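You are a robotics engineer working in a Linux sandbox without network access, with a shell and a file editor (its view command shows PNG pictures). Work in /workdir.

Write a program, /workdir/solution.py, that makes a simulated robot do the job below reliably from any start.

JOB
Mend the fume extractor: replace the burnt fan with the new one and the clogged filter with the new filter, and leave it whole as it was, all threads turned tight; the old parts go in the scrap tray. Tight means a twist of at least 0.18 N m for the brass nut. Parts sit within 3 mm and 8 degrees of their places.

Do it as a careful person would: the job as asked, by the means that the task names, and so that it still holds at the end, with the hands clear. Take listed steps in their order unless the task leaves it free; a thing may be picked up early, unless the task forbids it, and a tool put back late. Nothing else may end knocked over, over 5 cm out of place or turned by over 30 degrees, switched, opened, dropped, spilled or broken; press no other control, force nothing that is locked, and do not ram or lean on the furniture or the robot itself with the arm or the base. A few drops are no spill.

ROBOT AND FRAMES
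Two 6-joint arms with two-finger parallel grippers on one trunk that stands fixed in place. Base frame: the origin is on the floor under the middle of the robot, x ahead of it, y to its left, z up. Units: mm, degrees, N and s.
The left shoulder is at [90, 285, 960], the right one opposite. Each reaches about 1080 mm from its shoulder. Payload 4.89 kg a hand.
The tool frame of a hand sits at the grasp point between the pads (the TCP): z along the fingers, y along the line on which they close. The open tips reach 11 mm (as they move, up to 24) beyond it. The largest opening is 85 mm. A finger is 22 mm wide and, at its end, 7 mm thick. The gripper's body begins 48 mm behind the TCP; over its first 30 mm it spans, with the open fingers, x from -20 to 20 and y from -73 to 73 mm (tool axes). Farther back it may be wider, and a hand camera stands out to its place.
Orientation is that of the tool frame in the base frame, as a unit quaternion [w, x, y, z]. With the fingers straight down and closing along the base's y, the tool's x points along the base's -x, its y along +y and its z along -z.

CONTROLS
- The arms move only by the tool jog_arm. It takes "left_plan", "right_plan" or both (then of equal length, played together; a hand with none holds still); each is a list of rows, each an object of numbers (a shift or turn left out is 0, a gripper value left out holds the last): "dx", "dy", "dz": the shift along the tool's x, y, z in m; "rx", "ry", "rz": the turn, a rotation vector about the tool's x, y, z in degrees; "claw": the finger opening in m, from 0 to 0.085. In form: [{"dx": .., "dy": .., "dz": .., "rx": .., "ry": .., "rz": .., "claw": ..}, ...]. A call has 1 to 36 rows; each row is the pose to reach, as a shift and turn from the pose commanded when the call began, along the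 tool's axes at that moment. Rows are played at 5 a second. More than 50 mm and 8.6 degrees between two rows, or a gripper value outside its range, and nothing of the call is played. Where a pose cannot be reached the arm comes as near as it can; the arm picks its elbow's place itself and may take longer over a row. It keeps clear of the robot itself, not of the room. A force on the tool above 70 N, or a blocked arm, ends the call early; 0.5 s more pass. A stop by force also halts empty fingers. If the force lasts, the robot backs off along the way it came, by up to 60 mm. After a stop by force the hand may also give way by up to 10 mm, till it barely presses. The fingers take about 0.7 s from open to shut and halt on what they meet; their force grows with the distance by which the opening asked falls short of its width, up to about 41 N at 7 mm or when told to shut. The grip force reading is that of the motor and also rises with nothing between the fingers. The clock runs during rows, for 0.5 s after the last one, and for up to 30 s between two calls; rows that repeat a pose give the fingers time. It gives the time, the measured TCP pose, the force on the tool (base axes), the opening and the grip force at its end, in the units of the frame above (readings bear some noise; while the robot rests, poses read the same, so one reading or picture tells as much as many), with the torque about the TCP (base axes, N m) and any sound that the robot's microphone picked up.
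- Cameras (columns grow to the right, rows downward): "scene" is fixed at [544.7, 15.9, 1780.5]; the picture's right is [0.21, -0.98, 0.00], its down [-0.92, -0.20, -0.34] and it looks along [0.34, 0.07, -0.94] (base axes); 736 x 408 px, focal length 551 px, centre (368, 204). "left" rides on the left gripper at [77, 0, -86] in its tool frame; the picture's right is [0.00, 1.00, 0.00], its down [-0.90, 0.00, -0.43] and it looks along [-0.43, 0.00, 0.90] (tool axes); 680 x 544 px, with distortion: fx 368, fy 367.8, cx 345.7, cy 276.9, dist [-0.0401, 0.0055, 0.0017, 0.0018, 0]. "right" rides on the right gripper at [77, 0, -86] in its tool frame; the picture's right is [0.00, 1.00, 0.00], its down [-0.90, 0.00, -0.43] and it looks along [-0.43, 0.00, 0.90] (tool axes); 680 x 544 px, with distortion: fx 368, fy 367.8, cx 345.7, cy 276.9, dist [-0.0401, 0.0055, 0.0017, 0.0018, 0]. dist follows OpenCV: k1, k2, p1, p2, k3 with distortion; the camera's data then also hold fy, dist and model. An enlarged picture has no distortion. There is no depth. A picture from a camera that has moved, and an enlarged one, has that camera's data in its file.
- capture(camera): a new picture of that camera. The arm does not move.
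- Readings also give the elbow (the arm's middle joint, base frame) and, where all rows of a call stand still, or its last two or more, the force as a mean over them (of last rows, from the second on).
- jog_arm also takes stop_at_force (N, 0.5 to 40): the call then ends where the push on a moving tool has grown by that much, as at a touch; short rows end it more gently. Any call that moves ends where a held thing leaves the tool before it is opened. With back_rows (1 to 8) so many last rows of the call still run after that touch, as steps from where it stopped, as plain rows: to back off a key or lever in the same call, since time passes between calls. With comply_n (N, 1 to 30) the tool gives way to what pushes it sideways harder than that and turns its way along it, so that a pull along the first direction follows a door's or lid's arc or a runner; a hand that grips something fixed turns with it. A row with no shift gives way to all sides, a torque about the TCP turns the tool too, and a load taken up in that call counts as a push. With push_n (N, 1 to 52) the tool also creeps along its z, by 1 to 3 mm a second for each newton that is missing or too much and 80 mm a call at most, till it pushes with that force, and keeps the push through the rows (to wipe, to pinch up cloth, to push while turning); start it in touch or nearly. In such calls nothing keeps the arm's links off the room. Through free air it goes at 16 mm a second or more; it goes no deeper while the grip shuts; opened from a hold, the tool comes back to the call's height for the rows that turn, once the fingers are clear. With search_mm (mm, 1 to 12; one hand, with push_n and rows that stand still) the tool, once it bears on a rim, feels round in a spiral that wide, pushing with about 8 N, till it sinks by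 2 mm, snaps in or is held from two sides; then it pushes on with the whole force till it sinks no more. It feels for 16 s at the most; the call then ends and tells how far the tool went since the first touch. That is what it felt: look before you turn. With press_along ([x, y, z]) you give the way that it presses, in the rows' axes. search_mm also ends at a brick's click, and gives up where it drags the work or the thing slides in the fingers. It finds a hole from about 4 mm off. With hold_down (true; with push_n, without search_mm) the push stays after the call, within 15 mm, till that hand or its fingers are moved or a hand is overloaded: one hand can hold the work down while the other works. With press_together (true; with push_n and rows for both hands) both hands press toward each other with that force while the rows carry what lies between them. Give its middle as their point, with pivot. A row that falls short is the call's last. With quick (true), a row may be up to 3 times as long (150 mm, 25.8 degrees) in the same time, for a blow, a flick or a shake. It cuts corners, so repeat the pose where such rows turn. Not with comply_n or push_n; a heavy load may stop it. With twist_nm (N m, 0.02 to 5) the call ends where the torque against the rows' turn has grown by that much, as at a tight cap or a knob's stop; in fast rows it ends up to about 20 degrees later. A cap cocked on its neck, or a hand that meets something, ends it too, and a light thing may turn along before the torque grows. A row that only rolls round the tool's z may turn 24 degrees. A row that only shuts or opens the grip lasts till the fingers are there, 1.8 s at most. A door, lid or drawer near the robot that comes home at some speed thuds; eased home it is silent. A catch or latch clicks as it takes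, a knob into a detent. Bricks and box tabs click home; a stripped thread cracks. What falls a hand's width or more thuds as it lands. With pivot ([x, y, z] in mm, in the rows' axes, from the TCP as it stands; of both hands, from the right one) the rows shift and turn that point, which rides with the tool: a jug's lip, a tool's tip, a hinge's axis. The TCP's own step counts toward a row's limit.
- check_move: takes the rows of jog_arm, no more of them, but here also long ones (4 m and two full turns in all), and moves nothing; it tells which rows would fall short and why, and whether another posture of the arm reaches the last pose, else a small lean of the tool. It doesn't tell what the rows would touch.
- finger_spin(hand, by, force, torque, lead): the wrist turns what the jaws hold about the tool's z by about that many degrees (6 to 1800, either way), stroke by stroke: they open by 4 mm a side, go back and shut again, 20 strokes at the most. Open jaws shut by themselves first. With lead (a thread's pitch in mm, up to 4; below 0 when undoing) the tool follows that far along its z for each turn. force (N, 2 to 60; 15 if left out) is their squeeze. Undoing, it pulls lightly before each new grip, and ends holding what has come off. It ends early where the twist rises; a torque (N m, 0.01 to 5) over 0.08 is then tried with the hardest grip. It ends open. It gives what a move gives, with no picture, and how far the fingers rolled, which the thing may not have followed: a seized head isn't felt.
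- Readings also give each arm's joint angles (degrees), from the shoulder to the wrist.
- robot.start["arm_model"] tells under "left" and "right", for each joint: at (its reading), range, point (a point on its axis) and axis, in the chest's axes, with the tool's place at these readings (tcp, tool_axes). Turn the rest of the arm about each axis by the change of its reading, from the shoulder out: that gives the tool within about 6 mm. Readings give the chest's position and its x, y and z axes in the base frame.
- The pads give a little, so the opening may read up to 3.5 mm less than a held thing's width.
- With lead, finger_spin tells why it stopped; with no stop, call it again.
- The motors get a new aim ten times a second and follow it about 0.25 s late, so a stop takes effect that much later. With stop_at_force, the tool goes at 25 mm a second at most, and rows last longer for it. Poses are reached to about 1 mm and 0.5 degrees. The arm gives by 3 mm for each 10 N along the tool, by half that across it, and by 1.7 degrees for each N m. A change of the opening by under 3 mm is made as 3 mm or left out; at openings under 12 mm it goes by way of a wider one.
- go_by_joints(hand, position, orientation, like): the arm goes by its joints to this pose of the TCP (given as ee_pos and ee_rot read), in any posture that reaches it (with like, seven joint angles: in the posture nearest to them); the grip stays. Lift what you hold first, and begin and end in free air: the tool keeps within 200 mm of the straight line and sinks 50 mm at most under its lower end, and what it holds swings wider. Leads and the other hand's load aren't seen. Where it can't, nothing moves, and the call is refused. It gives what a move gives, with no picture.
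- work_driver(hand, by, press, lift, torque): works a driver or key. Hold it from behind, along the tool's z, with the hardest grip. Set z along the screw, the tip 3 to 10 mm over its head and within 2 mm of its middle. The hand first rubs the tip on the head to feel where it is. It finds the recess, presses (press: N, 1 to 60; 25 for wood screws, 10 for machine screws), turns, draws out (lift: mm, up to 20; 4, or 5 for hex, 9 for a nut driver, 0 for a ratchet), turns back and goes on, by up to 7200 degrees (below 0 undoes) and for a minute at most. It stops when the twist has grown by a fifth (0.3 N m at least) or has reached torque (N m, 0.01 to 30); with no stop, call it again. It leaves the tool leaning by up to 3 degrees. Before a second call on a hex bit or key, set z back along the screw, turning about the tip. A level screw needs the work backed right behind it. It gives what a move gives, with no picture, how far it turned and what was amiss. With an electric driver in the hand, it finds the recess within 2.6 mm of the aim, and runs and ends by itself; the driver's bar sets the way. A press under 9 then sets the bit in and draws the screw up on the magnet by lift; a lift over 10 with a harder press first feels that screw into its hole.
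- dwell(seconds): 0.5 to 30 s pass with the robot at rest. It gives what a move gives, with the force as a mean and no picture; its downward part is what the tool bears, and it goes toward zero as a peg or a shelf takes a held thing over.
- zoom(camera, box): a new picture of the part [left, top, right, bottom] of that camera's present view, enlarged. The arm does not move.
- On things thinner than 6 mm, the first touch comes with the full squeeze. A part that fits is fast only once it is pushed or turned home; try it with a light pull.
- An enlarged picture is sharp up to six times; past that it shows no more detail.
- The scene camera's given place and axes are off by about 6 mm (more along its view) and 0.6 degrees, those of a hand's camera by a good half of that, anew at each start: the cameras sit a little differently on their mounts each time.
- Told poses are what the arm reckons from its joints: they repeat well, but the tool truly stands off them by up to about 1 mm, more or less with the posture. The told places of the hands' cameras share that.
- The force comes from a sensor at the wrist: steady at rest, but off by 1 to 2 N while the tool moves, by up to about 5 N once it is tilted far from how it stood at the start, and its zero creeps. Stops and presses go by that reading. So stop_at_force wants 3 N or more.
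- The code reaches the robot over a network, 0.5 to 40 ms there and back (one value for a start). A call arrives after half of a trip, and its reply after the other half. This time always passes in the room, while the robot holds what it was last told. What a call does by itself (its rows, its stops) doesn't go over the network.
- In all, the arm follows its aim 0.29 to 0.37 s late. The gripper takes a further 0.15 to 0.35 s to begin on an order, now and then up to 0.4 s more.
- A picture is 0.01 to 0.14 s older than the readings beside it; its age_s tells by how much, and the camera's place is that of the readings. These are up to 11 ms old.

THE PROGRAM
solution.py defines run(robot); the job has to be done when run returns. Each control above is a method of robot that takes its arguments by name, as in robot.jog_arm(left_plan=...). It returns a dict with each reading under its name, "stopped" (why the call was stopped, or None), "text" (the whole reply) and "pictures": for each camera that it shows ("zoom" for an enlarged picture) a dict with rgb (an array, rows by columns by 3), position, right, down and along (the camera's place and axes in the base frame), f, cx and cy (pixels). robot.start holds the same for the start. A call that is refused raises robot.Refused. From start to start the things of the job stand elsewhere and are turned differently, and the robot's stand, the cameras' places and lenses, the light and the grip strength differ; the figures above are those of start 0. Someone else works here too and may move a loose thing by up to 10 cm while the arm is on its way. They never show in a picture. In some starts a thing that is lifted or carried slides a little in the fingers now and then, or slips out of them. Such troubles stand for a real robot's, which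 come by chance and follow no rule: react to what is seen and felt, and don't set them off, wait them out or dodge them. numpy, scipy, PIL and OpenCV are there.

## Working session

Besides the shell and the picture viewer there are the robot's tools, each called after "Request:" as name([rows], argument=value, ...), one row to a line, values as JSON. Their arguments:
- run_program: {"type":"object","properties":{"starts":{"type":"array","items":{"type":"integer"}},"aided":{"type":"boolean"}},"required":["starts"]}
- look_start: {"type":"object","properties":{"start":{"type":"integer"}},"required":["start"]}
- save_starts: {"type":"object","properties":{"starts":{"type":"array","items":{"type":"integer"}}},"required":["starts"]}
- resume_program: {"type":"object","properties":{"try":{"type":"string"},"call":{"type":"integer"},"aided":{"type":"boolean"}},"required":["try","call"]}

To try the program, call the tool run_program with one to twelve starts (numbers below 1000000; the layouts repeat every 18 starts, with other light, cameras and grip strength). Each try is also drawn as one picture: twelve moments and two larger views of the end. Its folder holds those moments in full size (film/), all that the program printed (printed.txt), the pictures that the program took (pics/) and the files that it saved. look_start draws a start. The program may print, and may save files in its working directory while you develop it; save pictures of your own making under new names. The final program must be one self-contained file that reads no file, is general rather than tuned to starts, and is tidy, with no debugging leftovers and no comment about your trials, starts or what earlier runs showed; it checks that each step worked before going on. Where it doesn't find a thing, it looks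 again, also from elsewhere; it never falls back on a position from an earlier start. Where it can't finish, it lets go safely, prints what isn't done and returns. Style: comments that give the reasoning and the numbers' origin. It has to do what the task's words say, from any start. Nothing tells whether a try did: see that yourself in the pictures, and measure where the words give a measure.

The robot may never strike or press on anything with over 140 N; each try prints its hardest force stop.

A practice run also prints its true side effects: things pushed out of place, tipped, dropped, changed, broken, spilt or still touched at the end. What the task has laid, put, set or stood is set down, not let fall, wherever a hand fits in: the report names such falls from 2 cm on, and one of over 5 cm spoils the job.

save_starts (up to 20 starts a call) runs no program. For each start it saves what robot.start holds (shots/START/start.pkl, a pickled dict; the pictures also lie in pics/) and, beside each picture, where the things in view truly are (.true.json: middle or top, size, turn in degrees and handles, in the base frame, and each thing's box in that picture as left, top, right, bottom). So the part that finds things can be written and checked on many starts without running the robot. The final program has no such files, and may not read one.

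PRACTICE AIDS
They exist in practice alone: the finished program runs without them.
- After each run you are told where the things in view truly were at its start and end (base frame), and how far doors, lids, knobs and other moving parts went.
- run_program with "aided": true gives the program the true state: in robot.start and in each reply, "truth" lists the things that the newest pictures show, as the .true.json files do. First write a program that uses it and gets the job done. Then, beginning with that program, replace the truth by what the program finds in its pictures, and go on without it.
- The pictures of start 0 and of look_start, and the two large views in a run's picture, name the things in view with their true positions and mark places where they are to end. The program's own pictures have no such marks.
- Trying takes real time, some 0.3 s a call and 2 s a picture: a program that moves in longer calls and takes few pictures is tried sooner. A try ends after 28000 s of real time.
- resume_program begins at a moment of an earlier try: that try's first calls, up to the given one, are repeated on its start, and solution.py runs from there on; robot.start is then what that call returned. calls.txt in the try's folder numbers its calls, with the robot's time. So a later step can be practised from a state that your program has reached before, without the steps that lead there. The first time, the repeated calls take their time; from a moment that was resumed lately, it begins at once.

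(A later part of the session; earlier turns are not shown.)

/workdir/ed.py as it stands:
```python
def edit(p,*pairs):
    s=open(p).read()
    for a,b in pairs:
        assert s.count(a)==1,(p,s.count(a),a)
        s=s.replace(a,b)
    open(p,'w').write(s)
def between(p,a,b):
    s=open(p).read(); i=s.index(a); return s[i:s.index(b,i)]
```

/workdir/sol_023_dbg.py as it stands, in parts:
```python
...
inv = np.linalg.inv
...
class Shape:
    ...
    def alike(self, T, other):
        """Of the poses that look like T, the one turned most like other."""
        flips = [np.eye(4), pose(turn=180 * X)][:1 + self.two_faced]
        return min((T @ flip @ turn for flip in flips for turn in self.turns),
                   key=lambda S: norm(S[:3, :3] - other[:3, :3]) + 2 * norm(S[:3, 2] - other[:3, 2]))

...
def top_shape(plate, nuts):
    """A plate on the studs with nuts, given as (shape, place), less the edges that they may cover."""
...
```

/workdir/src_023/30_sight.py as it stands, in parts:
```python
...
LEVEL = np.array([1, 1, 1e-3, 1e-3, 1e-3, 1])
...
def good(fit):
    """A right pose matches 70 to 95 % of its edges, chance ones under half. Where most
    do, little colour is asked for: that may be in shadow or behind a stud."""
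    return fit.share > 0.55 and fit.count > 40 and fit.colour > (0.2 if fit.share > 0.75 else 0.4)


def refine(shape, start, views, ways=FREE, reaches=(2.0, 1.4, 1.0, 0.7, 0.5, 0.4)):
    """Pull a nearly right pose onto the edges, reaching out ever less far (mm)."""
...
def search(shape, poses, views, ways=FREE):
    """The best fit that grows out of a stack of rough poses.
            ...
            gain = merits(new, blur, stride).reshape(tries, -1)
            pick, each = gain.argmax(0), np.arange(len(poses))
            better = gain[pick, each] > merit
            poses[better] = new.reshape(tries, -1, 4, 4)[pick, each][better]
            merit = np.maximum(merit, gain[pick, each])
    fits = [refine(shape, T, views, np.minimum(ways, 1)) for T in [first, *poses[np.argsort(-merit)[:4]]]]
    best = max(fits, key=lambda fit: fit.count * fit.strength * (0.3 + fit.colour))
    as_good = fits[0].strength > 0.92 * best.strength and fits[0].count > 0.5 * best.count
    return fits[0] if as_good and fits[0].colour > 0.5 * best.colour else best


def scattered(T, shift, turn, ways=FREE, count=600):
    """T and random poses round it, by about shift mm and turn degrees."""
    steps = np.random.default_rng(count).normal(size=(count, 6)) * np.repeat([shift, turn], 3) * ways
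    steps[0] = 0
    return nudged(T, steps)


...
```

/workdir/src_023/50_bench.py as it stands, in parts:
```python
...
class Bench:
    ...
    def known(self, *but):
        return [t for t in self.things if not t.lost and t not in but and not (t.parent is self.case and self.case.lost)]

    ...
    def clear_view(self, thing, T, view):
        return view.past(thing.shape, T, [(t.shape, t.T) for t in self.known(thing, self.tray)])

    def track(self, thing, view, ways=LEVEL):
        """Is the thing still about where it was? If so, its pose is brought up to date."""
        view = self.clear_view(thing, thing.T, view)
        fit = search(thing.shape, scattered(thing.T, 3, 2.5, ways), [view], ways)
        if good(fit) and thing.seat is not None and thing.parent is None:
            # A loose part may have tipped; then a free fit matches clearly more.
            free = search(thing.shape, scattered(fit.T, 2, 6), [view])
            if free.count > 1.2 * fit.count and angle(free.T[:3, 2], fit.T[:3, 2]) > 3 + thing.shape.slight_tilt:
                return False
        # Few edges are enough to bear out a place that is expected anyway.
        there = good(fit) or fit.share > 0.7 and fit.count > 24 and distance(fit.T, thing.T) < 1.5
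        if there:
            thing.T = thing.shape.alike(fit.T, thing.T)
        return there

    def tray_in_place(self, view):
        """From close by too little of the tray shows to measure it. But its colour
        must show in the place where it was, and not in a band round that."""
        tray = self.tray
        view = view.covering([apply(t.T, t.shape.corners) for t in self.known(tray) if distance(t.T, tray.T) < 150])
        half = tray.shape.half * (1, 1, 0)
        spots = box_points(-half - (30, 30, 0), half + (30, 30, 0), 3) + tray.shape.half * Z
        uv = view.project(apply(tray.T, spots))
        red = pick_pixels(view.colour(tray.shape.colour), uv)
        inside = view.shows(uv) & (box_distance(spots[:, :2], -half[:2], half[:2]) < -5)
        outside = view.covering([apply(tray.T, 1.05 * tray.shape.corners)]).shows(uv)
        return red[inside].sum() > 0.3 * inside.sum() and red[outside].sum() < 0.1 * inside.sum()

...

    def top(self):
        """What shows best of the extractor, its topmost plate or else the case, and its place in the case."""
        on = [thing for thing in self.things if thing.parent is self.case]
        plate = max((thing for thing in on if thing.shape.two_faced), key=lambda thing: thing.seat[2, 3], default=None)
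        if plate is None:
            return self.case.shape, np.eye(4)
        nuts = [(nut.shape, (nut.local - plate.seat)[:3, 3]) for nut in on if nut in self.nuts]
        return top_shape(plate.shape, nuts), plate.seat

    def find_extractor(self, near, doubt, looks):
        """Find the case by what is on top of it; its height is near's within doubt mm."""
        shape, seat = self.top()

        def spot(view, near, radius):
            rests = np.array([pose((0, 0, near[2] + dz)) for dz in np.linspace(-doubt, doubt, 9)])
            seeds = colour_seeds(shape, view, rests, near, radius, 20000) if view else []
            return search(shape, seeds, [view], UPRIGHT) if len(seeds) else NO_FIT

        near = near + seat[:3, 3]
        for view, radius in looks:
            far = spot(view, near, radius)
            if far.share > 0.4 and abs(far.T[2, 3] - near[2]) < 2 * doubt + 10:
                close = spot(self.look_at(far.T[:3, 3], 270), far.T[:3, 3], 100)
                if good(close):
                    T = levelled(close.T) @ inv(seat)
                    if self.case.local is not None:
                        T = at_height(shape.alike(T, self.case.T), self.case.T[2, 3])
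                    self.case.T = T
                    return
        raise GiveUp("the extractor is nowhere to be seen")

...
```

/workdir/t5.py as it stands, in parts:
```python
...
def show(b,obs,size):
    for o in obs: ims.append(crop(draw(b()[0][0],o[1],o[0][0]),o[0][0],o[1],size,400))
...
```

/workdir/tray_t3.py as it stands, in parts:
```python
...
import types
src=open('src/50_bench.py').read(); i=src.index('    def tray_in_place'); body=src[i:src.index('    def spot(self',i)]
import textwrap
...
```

View /workdir/view/a.png

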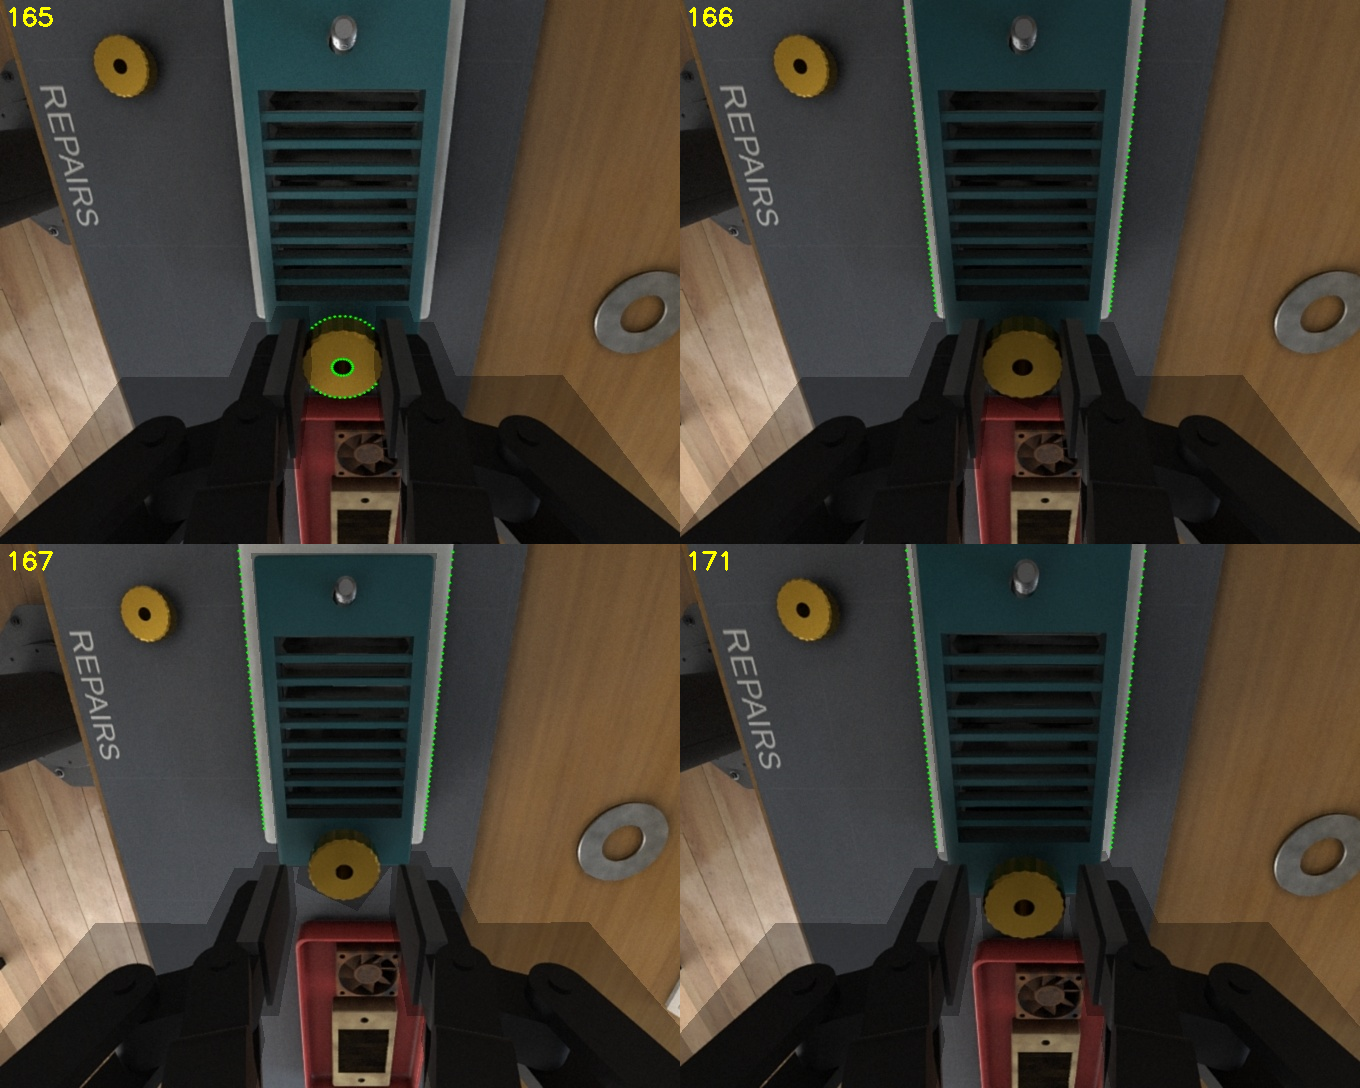

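```bash
cd /workdir && for s in runs/023_*; do echo -n "$(grep -c ' fit_on ' $s/log.txt) "; done; python - <<'E'
from ed import *
edit('src/30_sight.py',("return fits[0] if as_good and fits[0].colour > 0.5 * best.colour else best","return fits[0] if as_good and fits[0].colour > best.colour - 0.4 else best"))
p='src/50_bench.py'
edit(p,('''        """Is the thing still about where it was? If so, its pose is brought up to date."""
''','''        """Is the thing still about where it was? If so, its pose is brought up to date."""
        if thing is self.case and self.track_by_top(view):
            return True
'''),
('''    def tray_in_place(self''','''    def track_by_top(self, view):
        """From close by a plate hides most of the case. So the case is taken to have moved
        with the plate, and the play of the holes is then taken out by what edges of it show."""
        case, plate = self.case, self.top_plate()
        if plate is None:
            return False
        fit = search(plate.shape, scattered(plate.T, 3, 2.5, LEVEL), [self.clear_view(plate, plate.T, view)], LEVEL)
        if not good(fit):
            return False
        T = plate.shape.alike(fit.T, plate.T) @ inv(plate.local)
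        fit = refine(case.shape, T, [self.clear_view(case, T, view)], LEVEL)
        case.T = fit.T if fit.share > 0.55 else T
        return True

    def tray_in_place(self'''),
(between(p,'    def top(self):','    def find_extractor'),'''    def top_plate(self):
        plates = [thing for thing in self.known() if thing.parent is self.case and thing.shape.two_faced]
        return max(plates, key=lambda thing: thing.seat[2, 3], default=None)

    def top(self):
        """What shows best of the extractor, its topmost plate or else the case, and its place in the case."""
        plate = self.top_plate()
        if plate is None:
            return self.case.shape, np.eye(4)
        nuts = [(nut.shape, (nut.local - plate.seat)[:3, 3]) for nut in self.nuts if nut.parent is self.case]
        return top_shape(plate.shape, nuts), plate.seat

'''),
("plates = [thing for thing in self.known() if","plates = [thing for thing in self.things if"))
E
./build.sh dbg.py inj.py
```

```text
8 7 7 8 7 8 7 7 1905 solution.py
```

Request:
run_program(starts=[1008,1009,1013,1014,1017,1020,1021,1024], aided=true)

```text
start 1008: the program ran to its end; ended at 1311 s after 459 calls; force stops 0; side effects: none; picture: runs/024_start1008/film.png
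truly, at the start (base frame, mm): new fan middle [777.0, 346.0, 772.0], turned -139.0 degrees; fan duct middle [867.0, 50.0, 825.0], turned -90.0 degrees; new filter middle [899.0, 231.0, 770.0], turned -99.0 degrees; intake grille middle [867.0, 50.0, 853.0], turned -90.0 degrees; brass nut middle [867.0, 95.0, 866.0], turned -90.0 degrees; brass nut middle [867.0, 5.0, 866.0], turned -90.0 degrees; burnt fan middle [867.0, 50.0, 808.0], turned -90.0 degrees; clogged filter middle [867.0, 50.0, 840.0], turned -90.0 degrees; scrap top [887.0, -220.0, 766.0], turned -90.0 degrees
truly, at the end (base frame, mm): new fan middle [777.0, 346.0, 772.0], turned -139.0 degrees; fan duct middle [867.0, 51.0, 825.0], turned -91.0 degrees; new filter middle [899.0, 231.0, 770.0], turned -99.0 degrees; intake grille middle [867.0, 51.0, 853.0], turned -91.0 degrees; brass nut middle [762.0, 94.0, 769.0], turned 1.0 degrees; brass nut middle [756.0, -25.0, 769.0], turned -166.0 degrees; burnt fan middle [867.0, 52.0, 808.0], turned -91.0 degrees; clogged filter middle [867.0, 51.0, 840.0], turned -91.0 degrees; scrap top [887.0, -220.0, 766.0], turned -90.0 degrees; blue press top middle [831.0, -443.0, 850.0], turned to 0.0 degrees (shut 0.0, open 20.0); gel bottle cap middle [831.0, -443.0, 836.0], turned 154.0 degrees
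truly, parts that move: blue press top turns from 0 (shut) to 20 (open) degrees: 0 at the start, 0 to 0 on the way, 0 at the end
Trying again: the second nut slipped out of the fingers.
Trying again: no grip on the second nut is free.
Trying again: no grip on the second nut is free.
Trying again: no grip on the second nut is free.
Trying again: the second nut is not where it was.
Trying again: the fingers shut on something else than the second nut.
Trying again: the second nut did not come to rest where it should.
Trying again: the second nut is not where it was.
Trying again: the second nut is not where it was.
Trying again: no grip on the second nut is free.
Trying again: no grip on the second nut is free.
Trying again: no grip on the second nut is free.
Stopped, since it went wrong twelve times. Not done: take off the second nut, take off the grille, scrap the clogged filter, take off the duct, scrap the burnt fan, put on the new fan, put on the duct, put on the new filter, put on the grille, screw on the first nut, screw on the second nut, check the scrap tray, clear the hands.

start 1009: the program ran to its end; ended at 1410 s after 527 calls; force stops 0; side effects: fx old fan was dropped, not set down; picture: runs/024_start1009/film.png
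truly, at the start (base frame, mm): new fan middle [706.0, 200.0, 772.0], turned -132.0 degrees; fan duct middle [817.0, -50.0, 825.0], turned -90.0 degrees; new filter middle [827.0, 155.0, 770.0], turned 122.0 degrees; intake grille middle [817.0, -50.0, 853.0], turned -90.0 degrees; brass nut middle [817.0, -5.0, 866.0], turned -90.0 degrees; brass nut middle [817.0, -95.0, 866.0], turned -90.0 degrees; burnt fan middle [817.0, -50.0, 808.0], turned -90.0 degrees; clogged filter middle [817.0, -50.0, 840.0], turned -90.0 degrees; scrap top [837.0, -320.0, 766.0], turned -90.0 degrees; blue press top middle [781.0, -543.0, 850.0], turned to 0.0 degrees (shut 0.0, open 20.0); gel bottle cap middle [781.0, -543.0, 836.0], turned 154.0 degrees; scrap tray middle [837.0, -320.0, 774.0], turned -90.0 degrees; hand gel bottle middle [781.0, -543.0, 794.0], turned 154.0 degrees; extractor case middle [817.0, -50.0, 816.0], turned -90.0 degrees; project board middle [782.0, -50.0, 756.0], turned -90.0 degrees
truly, at the end (base frame, mm): new fan middle [706.0, 200.0, 772.0], turned -132.0 degrees; fan duct middle [712.0, 85.0, 769.0], turned -90.0 degrees; new filter middle [827.0, 155.0, 770.0], turned 122.0 degrees; intake grille middle [711.0, -214.0, 767.0], turned -90.0 degrees; brass nut middle [711.0, -6.0, 769.0], turned -88.0 degrees; brass nut middle [712.0, -95.0, 769.0], turned 7.0 degrees; burnt fan middle [847.0, -256.0, 776.0], turned -91.0 degrees; clogged filter middle [819.0, -354.0, 774.0], turned -90.0 degrees; scrap top [819.0, -318.0, 766.0], turned -91.0 degrees; blue press top middle [781.0, -543.0, 850.0], turned to 0.0 degrees (shut 0.0, open 20.0); gel bottle cap middle [781.0, -543.0, 836.0], turned 154.0 degrees; hand gel bottle middle [781.0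, -543.0, 794.0], turned 154.0 degrees
truly, parts that move: blue press top turns from 0 (shut) to 20 (open) degrees: 0 at the start, 0 to 0 on the way, 0 at the end
Trying again: the burnt fan slipped out of the fingers.
Trying again: the burnt fan slipped out of the fingers.
Trying again: the fingers shut on something else than the burnt fan.
Trying again: the fingers shut on something else than the burnt fan.
Trying again: the fingers shut on something else than the burnt fan.
Trying again: the fingers shut on something else than the burnt fan.
Trying again: the burnt fan is not where it was.
Trying again: the fingers shut on something else than the burnt fan.
Trying again: the fingers shut on something else than the burnt fan.
Trying again: the fingers shut on something else than the burnt fan.
Trying again: the fingers shut on something else than the burnt fan.
Trying again: the fingers shut on something else than the burnt fan.
Stopped, since it went wrong twelve times. Not done: scrap the burnt fan, put on the new fan, put on the duct, put on the new filter, put on the grille, screw on the first nut, screw on the second nut, check the scrap tray, clear the hands.

start 1013: the program ran to its end; ended at 1609 s after 510 calls; force stops 0; side effects: none; picture: runs/024_start1013/film.png
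truly, at the start (base frame, mm): new fan middle [616.0, 80.0, 772.0], turned 22.0 degrees; fan duct middle [717.0, 0.0, 825.0], turned -90.0 degrees; new filter middle [613.0, 246.0, 770.0], turned 124.0 degrees; intake grille middle [717.0, 0.0, 853.0], turned -90.0 degrees; brass nut middle [717.0, 45.0, 866.0], turned -90.0 degrees; brass nut middle [717.0, -45.0, 866.0], turned -90.0 degrees; burnt fan middle [717.0, 0.0, 808.0], turned -90.0 degrees; clogged filter middle [717.0, 0.0, 840.0], turned -90.0 degrees; scrap top [737.0, -270.0, 766.0], turned -90.0 degrees; rechargeable battery middle [837.0, 251.0, 778.0], turned 21.0 degrees; rechargeable battery middle [837.0, 215.0, 778.0], turned 58.0 degrees; rechargeable battery middle [837.0, 179.0, 778.0], turned 95.0 degrees; extractor case middle [717.0, 0.0, 816.0], turned -90.0 degrees; blue press top middle [681.0, -493.0, 850.0], turned to 0.0 degrees (shut 0.0, open 20.0); project board middle [682.0, 0.0, 756.0], turned -90.0 degrees; gel bottle cap middle [681.0, -493.0, 836.0], turned 154.0 degrees
truly, at the end (base frame, mm): new fan middle [717.0, 0.0, 808.0], turned 0.0 degrees; fan duct middle [718.0, 0.0, 825.0], turned -90.0 degrees; new filter middle [718.0, -1.0, 840.0], turned 90.0 degrees; intake grille middle [718.0, -1.0, 853.0], turned -90.0 degrees; brass nut middle [717.0, 44.0, 866.0], turned -122.0 degrees; brass nut middle [717.0, -46.0, 866.0], turned -58.0 degrees; burnt fan middle [737.0, -203.0, 776.0], turned -90.0 degrees; clogged filter middle [737.0, -307.0, 774.0], turned -90.0 degrees; scrap top [737.0, -270.0, 766.0], turned -90.0 degrees; blue press top middle [681.0, -493.0, 850.0], turned to 0.0 degrees (shut 0.0, open 20.0); gel bottle cap middle [681.0, -493.0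, 836.0], turned 154.0 degrees; hand gel bottle middle [681.0, -493.0, 794.0], turned 154.0 degrees
truly, parts that move: blue press top turns from 0 (shut) to 20 (open) degrees: 0 at the start, 0 to 0 on the way, 0 at the end
Trying again: the second nut slipped out of the fingers.
Trying again: the burnt fan slipped out of the fingers.
Trying again: the new filter slipped out of the fingers.
The extractor is mended.

start 1014: the program ran to its end; ended at 1237 s after 463 calls; force stops 0; side effects: fx nut2 on the floor; picture: runs/024_start1014/film.png
truly, at the start (base frame, mm): new fan middle [551.0, -93.0, 772.0], turned 2.0 degrees; fan duct middle [667.0, -100.0, 825.0], turned -90.0 degrees; new filter middle [579.0, 83.0, 770.0], turned -97.0 degrees; intake grille middle [667.0, -100.0, 853.0], turned -90.0 degrees; brass nut middle [667.0, -55.0, 866.0], turned -90.0 degrees; brass nut middle [667.0, -145.0, 866.0], turned -90.0 degrees; burnt fan middle [667.0, -100.0, 808.0], turned -90.0 degrees; clogged filter middle [667.0, -100.0, 840.0], turned -90.0 degrees; scrap top [687.0, -370.0, 766.0], turned -90.0 degrees; blue press top middle [631.0, -593.0, 850.0], turned to 0.0 degrees (shut 0.0, open 20.0); gel bottle cap middle [631.0, -593.0, 836.0], turned 154.0 degrees; hand gel bottle middle [631.0, -593.0, 794.0], turned 154.0 degrees; scrap tray middle [687.0, -370.0, 774.0], turned -90.0 degrees; extractor case middle [667.0, -100.0, 816.0], turned -90.0 degrees; rechargeable battery middle [787.0, 79.0, 778.0], turned 95.0 degrees; rechargeable battery middle [787.0, 115.0, 778.0], turned 58.0 degrees
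truly, at the end (base frame, mm): new fan middle [667.0, -100.0, 808.0], turned -1.0 degrees; fan duct middle [667.0, -100.0, 825.0], turned -90.0 degrees; new filter middle [667.0, -100.0, 840.0], turned -90.0 degrees; intake grille middle [668.0, -100.0, 853.0], turned -90.0 degrees; brass nut middle [667.0, 35.0, 769.0], turned 32.0 degrees; burnt fan middle [687.0, -437.0, 776.0], turned -90.0 degrees; clogged filter middle [687.0, -334.0, 774.0], turned -90.0 degrees; scrap top [687.0, -370.0, 766.0], turned -90.0 degrees; blue press top middle [631.0, -593.0, 850.0], turned to 0.0 degrees (shut 0.0, open 20.0); gel bottle cap middle [631.0, -593.0, 836.0], turned 154.0 degrees; hand gel bottle middle [631.0, -593.0, 794.0], turned 154.0 degrees; scrap tray middle [687.0, -370.0, 774.0], turned -90.0 degrees
truly, parts that move: blue press top turns from 0 (shut) to 20 (open) degrees: 0 at the start, 0 to 0 on the way, 0 at the end; battery charger lid turns from 0 (shut) to 125 (open) degrees: -0 at the start, -0 to -0 on the way, -0 at the end; test button slides from 0 (shut) to 2 (open) mm: -0 at the start, -0 to -0 on the way, -0 at the end; battery tester lid turns from 0 (shut) to 125 (open) degrees: -0 at the start, -0 to -0 on the way, -0 at the end; heat dial turns from -135 (shut) to 135 (open) degrees: -135 at the start, -135 to -135 on the way, -135 at the end; soldering station button slides from 0 (shut) to 2 (open) mm: -0 at the start, -0 to -0 on the way, -0 at the end
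Trying again: the first nut slipped out of the fingers.
Trying again: the new fan slipped out of the fingers.
Trying again: the grille is not where it was.
Trying again: the first nut slipped out of the fingers.
Stopped, since the first nut is nowhere to be seen. Not done: screw on the first nut, screw on the second nut, check the scrap tray, clear the hands.

start 1017: the program ran to its end; ended at 1586 s after 509 calls; force stops 0; side effects: fx old fan was dropped, not set down; picture: runs/024_start1017/film.png
truly, at the start (base frame, mm): new fan middle [922.0, 199.0, 769.0], turned -30.0 degrees; fan duct middle [817.0, 100.0, 825.0], turned -90.0 degrees; new filter middle [841.0, 425.0, 770.0], turned -114.0 degrees; intake grille middle [817.0, 100.0, 853.0], turned -90.0 degrees; brass nut middle [817.0, 145.0, 866.0], turned -90.0 degrees; brass nut middle [817.0, 55.0, 866.0], turned -90.0 degrees; clogged filter middle [817.0, 100.0, 840.0], turned -90.0 degrees; scrap top [837.0, -170.0, 766.0], turned -90.0 degrees; blue press top middle [781.0, -393.0, 850.0], turned to 0.0 degrees (shut 0.0, open 20.0); scrap tray middle [837.0, -170.0, 774.0], turned -90.0 degrees; gel bottle cap middle [781.0, -393.0, 836.0], turned 154.0 degrees
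truly, at the end (base frame, mm): new fan middle [816.0, 100.0, 808.0], turned -90.0 degrees; fan duct middle [817.0, 100.0, 825.0], turned -90.0 degrees; new filter middle [816.0, 100.0, 840.0], turned -90.0 degrees; intake grille middle [816.0, 100.0, 853.0], turned -90.0 degrees; brass nut middle [816.0, 145.0, 866.0], turned -61.0 degrees; brass nut middle [817.0, 55.0, 866.0], turned -71.0 degrees; burnt fan middle [836.0, -104.0, 776.0], turned -90.0 degrees; clogged filter middle [837.0, -206.0, 774.0], turned -90.0 degrees; scrap top [837.0, -170.0, 766.0], turned -90.0 degrees; blue press top middle [781.0, -393.0, 850.0], turned to 0.0 degrees (shut 0.0, open 20.0); gel bottle cap middle [781.0, -393.0, 836.0], turned 154.0 degrees; hand gel bottle middle [781.0, -393.0, 794.0], turned 154.0 degrees
truly, parts that move: blue press top turns from 0 (shut) to 20 (open) degrees: 0 at the start, 0 to 0 on the way, 0 at the end; test button slides from 0 (shut) to 2 (open) mm: -0 at the start, -0 to -0 on the way, -0 at the end
Trying again: the second nut slipped out of the fingers.
Trying again: the burnt fan slipped out of the fingers.
Trying again: the second nut slipped out of the fingers.
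The extractor is mended.

start 1020: the program ran to its end; ended at 1386 s after 509 calls; force stops 0; side effects: none; picture: runs/024_start1020/film.png
truly, at the start (base frame, mm): new fan middle [866.0, -6.0, 771.0], turned -128.0 degrees; fan duct middle [767.0, -100.0, 825.0], turned -90.0 degrees; new filter middle [788.0, 181.0, 770.0], turned 101.0 degrees; intake grille middle [767.0, -100.0, 853.0], turned -90.0 degrees; brass nut middle [767.0, -55.0, 866.0], turned -90.0 degrees; brass nut middle [767.0, -145.0, 866.0], turned -90.0 degrees; burnt fan middle [767.0, -100.0, 808.0], turned -90.0 degrees; clogged filter middle [767.0, -100.0, 840.0], turned -90.0 degrees; scrap top [787.0, -370.0, 766.0], turned -90.0 degrees; blue press top middle [731.0, -593.0, 850.0], turned to 0.0 degrees (shut 0.0, open 20.0); gel bottle cap middle [731.0, -593.0, 836.0], turned 154.0 degrees; scrap tray middle [787.0, -370.0, 774.0], turned -90.0 degrees; hand gel bottle middle [731.0, -593.0, 794.0], turned 154.0 degrees; rechargeable battery middle [887.0, 151.0, 778.0], turned 21.0 degrees; rechargeable battery middle [887.0, 115.0, 778.0], turned 58.0 degrees
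truly, at the end (base frame, mm): new fan middle [767.0, -101.0, 808.0], turned -90.0 degrees; fan duct middle [699.0, -123.0, 787.0], turned -90.0 degrees; new filter middle [788.0, 181.0, 770.0], turned 101.0 degrees; intake grille middle [677.0, 80.0, 767.0], turned -90.0 degrees; brass nut middle [765.0, 35.0, 769.0], turned -11.0 degrees; brass nut middle [662.0, -146.0, 769.0], turned -26.0 degrees; burnt fan middle [787.0, -437.0, 776.0], turned -90.0 degrees; clogged filter middle [788.0, -334.0, 774.0], turned -90.0 degrees; scrap top [787.0, -370.0, 766.0], turned -90.0 degrees; blue press top middle [731.0, -593.0, 850.0], turned to 0.0 degrees (shut 0.0, open 20.0); gel bottle cap middle [731.0, -593.0, 836.0], turned 154.0 degrees; hand gel bottle middle [731.0, -593.0, 794.0], turned 154.0 degrees
truly, parts that move: blue press top turns from 0 (shut) to 20 (open) degrees: 0 at the start, 0 to 0 on the way, 0 at the end; test button slides from 0 (shut) to 2 (open) mm: -0 at the start, -0 to -0 on the way, -0 at the end
Trying again: the grille slipped out of the fingers.
Trying again: the clogged filter slipped out of the fingers.
Trying again: the clogged filter slipped out of the fingers.
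Trying again: the clogged filter slipped out of the fingers.
Trying again: the duct slipped out of the fingers.
Trying again: the duct slipped out of the fingers.
Trying again: no grip on the duct is free.
Trying again: no grip on the duct is free.
Trying again: no grip on the duct is free.
Trying again: no grip on the duct is free.
Trying again: no grip on the duct is free.
Trying again: no grip on the duct is free.
Trying again: no grip on the duct is free.
Trying again: no grip on the duct is free.
Trying again: no grip on the duct is free.
Trying again: no grip on the duct is free.
Trying again: no grip on the duct is free.
Stopped, since it went wrong twelve times. Not done: put on the duct, put on the new filter, put on the grille, screw on the first nut, screw on the second nut, check the scrap tray, clear the hands.

start 1021: the program ran to its end; ended at 1811 s after 670 calls; force stops 0; side effects: none; picture: runs/024_start1021/film.png
truly, at the start (base frame, mm): new fan middle [552.0, 236.0, 772.0], turned -43.0 degrees; fan duct middle [667.0, 100.0, 825.0], turned -90.0 degrees; new filter middle [676.0, 280.0, 770.0], turned -29.0 degrees; intake grille middle [667.0, 100.0, 853.0], turned -90.0 degrees; brass nut middle [667.0, 145.0, 866.0], turned -90.0 degrees; brass nut middle [667.0, 55.0, 866.0], turned -90.0 degrees; burnt fan middle [667.0, 100.0, 808.0], turned -90.0 degrees; clogged filter middle [667.0, 100.0, 840.0], turned -90.0 degrees; scrap top [687.0, -170.0, 766.0], turned -90.0 degrees; blue press top middle [631.0, -393.0, 850.0], turned to 0.0 degrees (shut 0.0, open 20.0); gel bottle cap middle [631.0, -393.0, 836.0], turned 154.0 degrees; scrap tray middle [687.0, -170.0, 774.0], turned -90.0 degrees;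 hand gel bottle middle [631.0, -393.0, 794.0], turned 154.0 degrees; extractor case middle [667.0, 100.0, 816.0], turned -90.0 degrees; large steel washer middle [878.0, -2.0, 752.0], turned -90.0 degrees; project board middle [632.0, 100.0, 756.0], turned -90.0 degrees
truly, at the end (base frame, mm): new fan middle [667.0, 100.0, 808.0], turned -90.0 degrees; fan duct middle [582.0, 147.0, 769.0], turned -92.0 degrees; new filter middle [676.0, 280.0, 770.0], turned -29.0 degrees; intake grille middle [561.0, -125.0, 767.0], turned -90.0 degrees; brass nut middle [588.0, 144.0, 769.0], turned 172.0 degrees; brass nut middle [562.0, -4.0, 769.0], turned -55.0 degrees; burnt fan middle [686.0, -237.0, 776.0], turned -90.0 degrees; clogged filter middle [687.0, -134.0, 774.0], turned -90.0 degrees; scrap top [687.0, -170.0, 766.0], turned -90.0 degrees; blue press top middle [631.0, -393.0, 850.0], turned to 0.0 degrees (shut 0.0, open 20.0); gel bottle cap middle [631.0, -393.0, 836.0], turned 154.0 degrees; hand gel bottle middle [631.0, -393.0, 794.0], turned 154.0 degrees
truly, parts that move: blue press top turns from 0 (shut) to 20 (open) degrees: 0 at the start, 0 to 0 on the way, 0 at the end; battery tester lid turns from 0 (shut) to 125 (open) degrees: -0 at the start, -0 to -0 on the way, -0 at the end; test button slides from 0 (shut) to 2 (open) mm: -0 at the start, -0 to -0 on the way, -0 at the end; battery charger lid turns from 0 (shut) to 125 (open) degrees: -0 at the start, -0 to -0 on the way, -0 at the end
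Trying again: the first nut slipped out of the fingers.
Trying again: the second nut slipped out of the fingers.
Trying again: the duct slipped out of the fingers.
Trying again: no grip on the duct is free.
Trying again: no grip on the duct is free.
Trying again: no grip on the duct is free.
Trying again: no grip on the duct is free.
Trying again: no grip on the duct is free.
Trying again: no grip on the duct is free.
Trying again: no grip on the duct is free.
Trying again: no grip on the duct is free.
Trying again: no grip on the duct is free.
Trying again: no grip on the duct is free.
Trying again: no grip on the duct is free.
Trying again: no grip on the duct is free.
Stopped, since it went wrong twelve times. Not done: put on the duct, put on the new filter, put on the grille, screw on the first nut, screw on the second nut, check the scrap tray, clear the hands.

start 1024: the program ran to its end; ended at 1244 s after 442 calls; force stops 0; side effects: none; picture: runs/024_start1024/film.png
truly, at the start (base frame, mm): new fan middle [669.0, 209.0, 772.0], turned 173.0 degrees; fan duct middle [717.0, -100.0, 825.0], turned -90.0 degrees; new filter middle [743.0, 46.0, 770.0], turned -3.0 degrees; intake grille middle [717.0, -100.0, 853.0], turned -90.0 degrees; brass nut middle [717.0, -55.0, 866.0], turned -90.0 degrees; brass nut middle [717.0, -145.0, 866.0], turned -90.0 degrees; burnt fan middle [717.0, -100.0, 808.0], turned -90.0 degrees; clogged filter middle [717.0, -100.0, 840.0], turned -90.0 degrees; scrap top [737.0, -370.0, 766.0], turned -90.0 degrees; scrap tray middle [737.0, -370.0, 774.0], turned -90.0 degrees; blue press top middle [681.0, -593.0, 850.0], turned to 0.0 degrees (shut 0.0, open 20.0); extractor case middle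 [717.0, -100.0, 816.0], turned -90.0 degrees; gel bottle cap middle [681.0, -593.0, 836.0], turned 154.0 degrees; project board middle [682.0, -100.0, 756.0], turned -90.0 degrees; hand gel bottle middle [681.0, -593.0, 794.0], turned 154.0 degrees; rechargeable battery middle [837.0, 151.0, 778.0], turned 21.0 degrees
truly, at the end (base frame, mm): new fan middle [717.0, -100.0, 808.0], turned 180.0 degrees; fan duct middle [651.0, -162.0, 787.0], turned -83.0 degrees; new filter middle [743.0, 46.0, 770.0], turned -3.0 degrees; intake grille middle [613.0, 65.0, 767.0], turned -90.0 degrees; brass nut middle [611.0, -56.0, 769.0], turned -87.0 degrees; brass nut middle [611.0, -145.0, 769.0], turned 97.0 degrees; burnt fan middle [737.0, -303.0, 776.0], turned -90.0 degrees; clogged filter middle [737.0, -406.0, 774.0], turned -90.0 degrees; scrap top [737.0, -370.0, 766.0], turned -90.0 degrees; blue press top middle [681.0, -593.0, 850.0], turned to 0.0 degrees (shut 0.0, open 20.0); gel bottle cap middle [681.0, -593.0, 836.0], turned 154.0 degrees; hand gel bottle middle [681.0, -593.0, 794.0], turned 154.0 degrees; scrap tray middle [737.0, -370.0, 774.0], turned -90.0 degrees
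truly, parts that move: blue press top turns from 0 (shut) to 20 (open) degrees: 0 at the start, 0 to 0 on the way, 0 at the end
Trying again: the second nut slipped out of the fingers.
Trying again: the grille slipped out of the fingers.
Trying again: the burnt fan slipped out of the fingers.
Trying again: the burnt fan slipped out of the fingers.
Trying again: the duct slipped out of the fingers.
Trying again: no grip on the duct is free.
Trying again: no grip on the duct is free.
Trying again: no grip on the duct is free.
Trying again: no grip on the duct is free.
Trying again: no grip on the duct is free.
Trying again: no grip on the duct is free.
Trying again: no grip on the duct is free.
Trying again: no grip on the duct is free.
Trying again: no grip on the duct is free.
Trying again: no grip on the duct is free.
Trying again: no grip on the duct is free.
Stopped, since it went wrong twelve times. Not done: put on the duct, put on the new filter, put on the grille, screw on the first nut, screw on the second nut, check the scrap tray, clear the hands.
```

```bash
cd /workdir; for s in 1008 1009 1013 1014 1017 1020 1021 1024; do echo == $s; grep -E ">>>>>|HUNTED" runs/024_start$s/log.txt | cut -c1-170 | uniq | head -14; done
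```

```text
== 1008
   HUNTED second nut [804.8 -29.9 763.8] y60.6 t12.0 TRUE [([762.0, 94.0, 769.0], 1.0, 0), ([805.0, -30.0, 769.0], -126.0, 180)]
   HUNTED second nut [804.9 -30.1 763.4] y58.7 t8.2 TRUE [([762.0, 94.0, 769.0], 1.0, 0), ([805.0, -30.0, 769.0], -126.0, 180)]
   HUNTED second nut [805.3 -29.3 764.5] y47.8 t21.5 TRUE [([762.0, 94.0, 769.0], 1.0, 0), ([805.0, -30.0, 769.0], -126.0, 180)]
   HUNTED second nut [804.8 -30.  763.8] y42.6 t12.6 TRUE [([762.0, 94.0, 769.0], 1.0, 0), ([805.0, -30.0, 769.0], -126.0, 180)]
   HUNTED second nut [804.7 -29.9 769.1] y165.2 t179.5 TRUE [([762.0, 94.0, 769.0], 1.0, 0), ([805.0, -30.0, 769.0], -126.0, 180)]
   HUNTED second nut [807.1 -26.4 763.7] y164.2 t11.5 TRUE [([762.0, 94.0, 769.0], 1.0, 0), ([807.0, -27.0, 769.0], -124.0, 180)]
   HUNTED second nut [806.8 -26.9 763.7] y175.5 t0.0 TRUE [([762.0, 94.0, 769.0], 1.0, 0), ([807.0, -27.0, 769.0], -124.0, 180)]
   HUNTED second nut [755.2 -26.3 765.1] y161.9 t0.0 TRUE [([762.0, 94.0, 769.0], 1.0, 0), ([756.0, -25.0, 769.0], -166.0, 180)]
   HUNTED second nut [756.1 -24.8 765.3] y150.3 t0.0 TRUE [([762.0, 94.0, 769.0], 1.0, 0), ([756.0, -25.0, 769.0], -166.0, 180)]
   HUNTED second nut [755.  -25.4 763.9] y137.5 t11.7 TRUE [([762.0, 94.0, 769.0], 1.0, 0), ([756.0, -25.0, 769.0], -166.0, 180)]
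   HUNTED second nut [755.5 -25.5 763.3] y128.0 t10.5 TRUE [([762.0, 94.0, 769.0], 1.0, 0), ([756.0, -25.0, 769.0], -166.0, 180)]
   HUNTED second nut [755.7 -25.1 763.6] y114.9 t11.2 TRUE [([762.0, 94.0, 769.0], 1.0, 0), ([756.0, -25.0, 769.0], -166.0, 180)]
   HUNTED second nut [760.8 -25.4 755.5] y108.5 t10.8 TRUE [([762.0, 94.0, 769.0], 1.0, 0), ([756.0, -25.0, 769.0], -166.0, 180)]
== 1009
>>>>> drop burnt fan [ 835.  -253.7  896.7] y-90.3 t0.2
   HUNTED burnt fan [ 835.  -253.9  776.1] y-90.4 t0.0 TRUE [([835.0, -254.0, 776.0], -90.0, 0)]
>>>>> drop burnt fan [ 835.1 -253.4  790.9] y-90.4 t0.0
   HUNTED burnt fan [ 861.9 -253.   775.8] y-90.5 t0.0 TRUE [([862.0, -254.0, 776.0], -90.0, 0)]
   HUNTED burnt fan [ 860.6 -254.1  775.5] y-90.9 t0.0 TRUE [([861.0, -254.0, 776.0], -91.0, 0)]
   HUNTED burnt fan [ 859.1 -254.   775.7] y-90.8 t0.0 TRUE [([859.0, -255.0, 776.0], -91.0, 0)]
   HUNTED burnt fan [ 857.3 -254.2  775.6] y-91.0 t0.0 TRUE [([858.0, -255.0, 776.0], -91.0, 0)]
   HUNTED first nut [711.5 -94.6 769.1] y-133.2 t0.0 TRUE [([711.0, -6.0, 769.0], -88.0, 0), ([712.0, -95.0, 769.0], 7.0, 0)]
   HUNTED burnt fan [ 856.5 -254.4  775.5] y-91.0 t0.0 TRUE [([857.0, -255.0, 776.0], -91.0, 0)]
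   HUNTED burnt fan [ 856.4 -254.5  775.8] y-91.0 t0.0 TRUE [([857.0, -255.0, 776.0], -91.0, 0)]
   HUNTED burnt fan [ 853.4 -254.1  775.7] y-91.5 t0.0 TRUE [([854.0, -255.0, 776.0], -91.0, 0)]
   HUNTED burnt fan [ 851.2 -254.3  775.7] y-91.4 t0.0 TRUE [([852.0, -255.0, 776.0], -91.0, 0)]
   HUNTED burnt fan [ 849.6 -254.4  775.8] y-91.5 t0.1 TRUE [([850.0, -255.0, 776.0], -91.0, 0)]
   HUNTED first nut [711.3 -94.5 768.8] y-121.8 t0.0 TRUE [([711.0, -6.0, 769.0], -88.0, 0), ([712.0, -95.0, 769.0], 7.0, 0)]
== 1013
>>>>> drop second nut [717.6 134.1 792.4] y-119.8 t0.3
   HUNTED second nut [718.1 134.4 769.9] y-111.4 t0.0 TRUE [([718.0, 135.0, 769.0], -78.0, 0), ([612.0, -45.0, 769.0], -25.0, 0)]
>>>>> drop burnt fan [716.7  -0.5 897.4] y-89.8 t0.3
   HUNTED burnt fan [717.3   1.1 812.3] y-88.4 t7.7 TRUE [([717.0, 1.0, 812.0], -89.0, 8)]
>>>>> drop new filter [613.6 246.3 893.3] y-55.7 t0.0
   HUNTED new filter [613.8 246.  770.6] y-55.6 t0.0 TRUE [([613.0, 246.0, 770.0], 124.0, 0)]
== 1014
>>>>> drop first nut [ 561.5 -175.4  819.5] y-119.9 t0.1
   HUNTED first nut [ 561.6 -175.   769.7] y-106.0 t0.0 TRUE [([667.0, -56.0, 866.0], -90.0, 0), ([562.0, -175.0, 769.0], -96.0, 0)]
>>>>> drop new fan [ 666.9 -100.2  830.9] y-0.3 t0.3
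   HUNTED new fan [ 667.4 -100.1  808.1] y-0.4 t0.0 TRUE [([667.0, -100.0, 808.0], -1.0, 0)]
   HUNTED grille [ 551.3 -367.6  767.4] y-91.7 t0.0 TRUE [([551.0, -368.0, 767.0], -92.0, 0)]
>>>>> drop grille [ 667.9 -100.6  854.6] y-90.2 t0.2
>>>>> drop first nut [ 636.8 -153.8  890. ] y-94.7 t0.2
   HUNTED first nut LOST TRUE [([667.0, 35.0, 769.0], 32.0, 0)]
== 1017
>>>>> drop second nut [726.4 -19.6 799.6] y60.3 t0.1
   HUNTED second nut [726.3 -18.9 768.6] y58.3 t0.0 TRUE [([711.0, 144.0, 769.0], -26.0, 0), ([727.0, -19.0, 769.0], -31.0, 0)]
>>>>> drop burnt fan [834.8 -90.1 894.7] y90.6 t0.6
   HUNTED burnt fan [836.3 -97.7 775.4] y87.8 t0.0 TRUE [([837.0, -98.0, 776.0], -92.0, 0)]
>>>>> drop second nut [816.   55.2 890.8] y60.3 t0.4
   HUNTED second nut [816.8  55.2 870.7] y56.8 t0.0 TRUE [([816.0, 145.0, 866.0], -61.0, 0), ([817.0, 55.0, 872.0], -39.0, 0)]
== 1020
>>>>> drop grille [677.2  79.8 782.2] y89.8 t0.3
   HUNTED grille [677.3  80.1 767.4] y89.8 t0.0 TRUE [([677.0, 80.0, 767.0], -90.0, 0)]
>>>>> drop clogged filter [ 787.5 -405.9  895.5] y89.8 t0.4
   HUNTED clogged filter [ 787.5 -406.8  774.1] y90.1 t0.0 TRUE [([787.0, -407.0, 774.0], -90.0, 0)]
>>>>> drop clogged filter [ 787.  -406.4  799.1] y90.0 t0.1
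   HUNTED clogged filter [ 787.3 -406.7  774.2] y90.0 t0.0 TRUE [([787.0, -407.0, 774.0], -90.0, 0)]
>>>>> drop clogged filter [ 786.9 -405.6  788.3] y90.0 t0.0
   HUNTED clogged filter [ 787.3 -405.9  774.1] y90.1 t0.0 TRUE [([787.0, -406.0, 774.0], -90.0, 0)]
>>>>> drop duct [ 661.8 -264.4  818.7] y89.8 t0.1
   HUNTED duct [ 662.5 -264.4  769.3] y89.7 t0.0 TRUE [([662.0, -264.0, 769.0], -90.0, 0)]
>>>>> drop burnt fan [ 766.9 -100.2  821.8] y89.8 t0.2
>>>>> drop duct [ 753.5 -122.8  891.8] y89.6 t0.2
   HUNTED duct [ 699.2 -123.4  787.1] y89.8 t46.9 TRUE [([699.0, -123.0, 787.0], -90.0, 47)]
   HUNTED first nut [765.4  35.4 768.8] y53.3 t0.0 TRUE [([765.0, 35.0, 769.0], -11.0, 0), ([662.0, -146.0, 769.0], -26.0, 0)]
== 1021
   HUNTED first nut [561.1  -4.5 768.9] y-118.9 t0.0 TRUE [([667.0, 145.0, 866.0], -90.0, 0), ([562.0, -4.0, 769.0], -55.0, 0)]
>>>>> drop second nut [587.4 144.6 895.5] y67.4 t0.2
   HUNTED second nut [587.5 143.7 768.8] y77.0 t0.0 TRUE [([588.0, 144.0, 769.0], 172.0, 0), ([562.0, -4.0, 769.0], -55.0, 0)]
>>>>> drop duct [667.2  99.3 833.8] y-90.0 t0.0
>>>>> drop duct [645.7 157.  895.5] y-90.0 t0.1
   HUNTED duct [581.8 147.3 769.2] y-92.1 t0.1 TRUE [([582.0, 147.0, 769.0], -92.0, 180)]
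   HUNTED second nut [607.  161.6 797.1] y95.2 t105.1 TRUE [([588.0, 144.0, 769.0], 172.0, 0), ([562.0, -4.0, 769.0], -55.0, 0)]
   HUNTED second nut [807.9 436.  763.4] y62.3 t78.4 TRUE [([588.0, 144.0, 769.0], 172.0, 0), ([562.0, -4.0, 769.0], -55.0, 0)]
   HUNTED second nut [613.6 108.7 796.9] y96.0 t114.9 TRUE [([588.0, 144.0, 769.0], 172.0, 0), ([562.0, -4.0, 769.0], -55.0, 0)]
   HUNTED second nut [618.4 138.5 780. ] y92.7 t72.2 TRUE [([588.0, 144.0, 769.0], 172.0, 0), ([562.0, -4.0, 769.0], -55.0, 0)]
   HUNTED second nut [587.2 143.8 769.4] y90.5 t0.0 TRUE [([588.0, 144.0, 769.0], 172.0, 0), ([562.0, -4.0, 769.0], -55.0, 0)]
== 1024
   HUNTED second nut [ 716.7 -145.4  872.4] y77.9 t0.0 TRUE [([611.0, -56.0, 769.0], -87.0, 0), ([717.0, -145.0, 872.0], -64.0, 0)]
>>>>> drop grille [ 716.8 -100.3  882.1] y89.7 t0.0
   HUNTED grille [ 716.8 -100.4  853.5] y89.8 t0.0 TRUE [([717.0, -101.0, 853.0], -90.0, 0)]
>>>>> drop burnt fan [ 728.2 -213.4  896.2] y89.8 t0.4
   HUNTED burnt fan [ 728.2 -213.4  772.2] y93.7 t0.0 TRUE [([728.0, -213.0, 772.0], -86.0, 0)]
>>>>> drop burnt fan [ 737.1 -302.6  800.2] y90.2 t0.3
   HUNTED burnt fan [ 737.4 -302.9  776. ] y90.1 t0.0 TRUE [([737.0, -303.0, 776.0], -90.0, 0)]
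>>>>> drop duct [ 681.4 -153.9  891.4] y90.1 t0.1
   HUNTED duct [ 651.4 -161.8  787.1] y97.2 t46.2 TRUE [([651.0, -162.0, 787.0], -83.0, 46)]
```

```bash
cd /workdir && for s in 1008 1021 1024; do echo == $s; grep -m1 -B9 "slipped" runs/024_start$s/log.txt | cut -c1-210; done; grep -E "left the tool" runs/024_start1008/calls.txt runs/024_start1021/calls.txt | head -3 | cut -c1-600
```

```text
== 1008
539s l creep [866.1   4.4 894.7] w 38.0 F [-0.4, 0.4, -0.7] G 0.0  
540s l creep [865.8   4.5 892.2] w 38.0 F [-0.4, 0.1, -0.8] G 0.1  
541s l reach_for_nut [866.    4.6 890.5] w 38.0 F [-0.7, 0.0, 0.1] G 0.1  
602s l spin [866.2   4.2 896.2] w 25.1 F [-0.4, -0.3, -1.2] G 40.0 it has come off its thread and is still held ['fingers rolled: -720.0', 'strokes: 5', 'stopped: it has come off its thread and is still held']
   moment [0.06, -0.07, 0.01] -720.0 {'by': -1800, 'force': 30, 'lead': -1.0}
603s l grip [866.2   4.2 896.2] w 25.1 F [-0.4, 0.1, -1.0] G 39.5  
605s l lift [865.7   4.4 904.2] w 25.1 F [-0.2, 0.0, -1.1] G 39.8  
   #69 check_grip yellow 26 [ 0.   0.  19.1] y-138.5 t179.4 s1.00 n52 c1.00 q0.95  | from [ 0.   0.  20.8]
608s l travel [766.6 -52.1 915. ] w 0.0 F [0.5, 0.0, -0.6] G 30.5 stopped in row 7 (left hand): the held thing left the tool;  ['heard: thud']
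!!!!! Trying again: the second nut slipped out of the fingers.
== 1021
309s l creep [666.1  54.4 894.6] w 38.9 F [0.0, -0.2, -0.6] G 0.1  
310s l creep [666.1  54.5 892.7] w 38.9 F [0.1, -0.4, 0.0] G 0.0  
311s l reach_for_nut [666.5  55.4 889.6] w 38.9 F [-0.2, -0.1, -0.2] G 0.0  
374s l spin [666.2  54.7 897.4] w 25.9 F [0.2, -0.2, -0.7] G 33.9 it has come off its thread and is still held ['fingers rolled: -720.0', 'strokes: 5', 'stopped: it has come off its thread and is still held']
   moment [0.03, 0.0, -0.01] -720.0 {'by': -1800, 'force': 30, 'lead': -1.0}
375s l grip [666.2  54.7 897.3] w 25.9 F [0.5, -0.2, -0.9] G 33.9  
376s l lift [666.1  54.5 903.9] w 25.9 F [0.0, -0.1, -1.0] G 33.6  
   #54 check_grip yellow 26 [ 0.7  0.2 21. ] y39.6 t179.8 s1.00 n53 c1.00 q0.97  | from [ 0.6  0.6 19.8]
383s l travel [561.2  -4.4 882.1] w 0.0 F [0.7, 0.0, 0.1] G 26.9 stopped in row 2 (left hand): the held thing left the tool;  ['heard: thud']
!!!!! Trying again: the first nut slipped out of the fingers.
== 1024
   #67 track_by_top teal 112 [716.4 -99.8 853.4] y90.0 t0.0 s0.97 n72 c1.00 q0.83  | from [716.3 -99.9 853.4]
   #68 track yellow 26 [ 716.5 -145.1  870.2] y90.0 t0.0 s0.96 n69 c1.00 q0.88  | from [ 716.4 -145.   870. ]
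541s r creep [ 716.6 -145.2  895.1] w 38.0 F [-0.1, 0.0, -0.4] G 0.0  
542s r creep [ 716.6 -145.2  892.3] w 38.0 F [-0.3, -0.3, 0.0] G 0.1  
543s r reach_for_nut [ 716.9 -145.3  890.3] w 38.0 F [-0.2, 0.2, -0.2] G 0.0  
606s r spin [ 716.5 -145.5  898. ] w 25.2 F [0.0, 0.1, -0.2] G 41.5 it has come off its thread and is still held ['fingers rolled: -720.0', 'strokes: 5', 'stopped: it has come off its thread and is still held']
   moment [0.0, 0.01, -0.02] -720.0 {'by': -1800, 'force': 30, 'lead': -1.0}
607s r grip [ 716.5 -145.5  898. ] w 25.2 F [-0.1, -0.1, -0.5] G 42.1  
609s r lift [ 716.5 -145.3  904.2] w 0.0 F [0.3, 0.3, -0.5] G 31.2 stopped in row 4 (right hand): the held thing left the tool; 
!!!!! Trying again: the second nut slipped out of the fingers.
```

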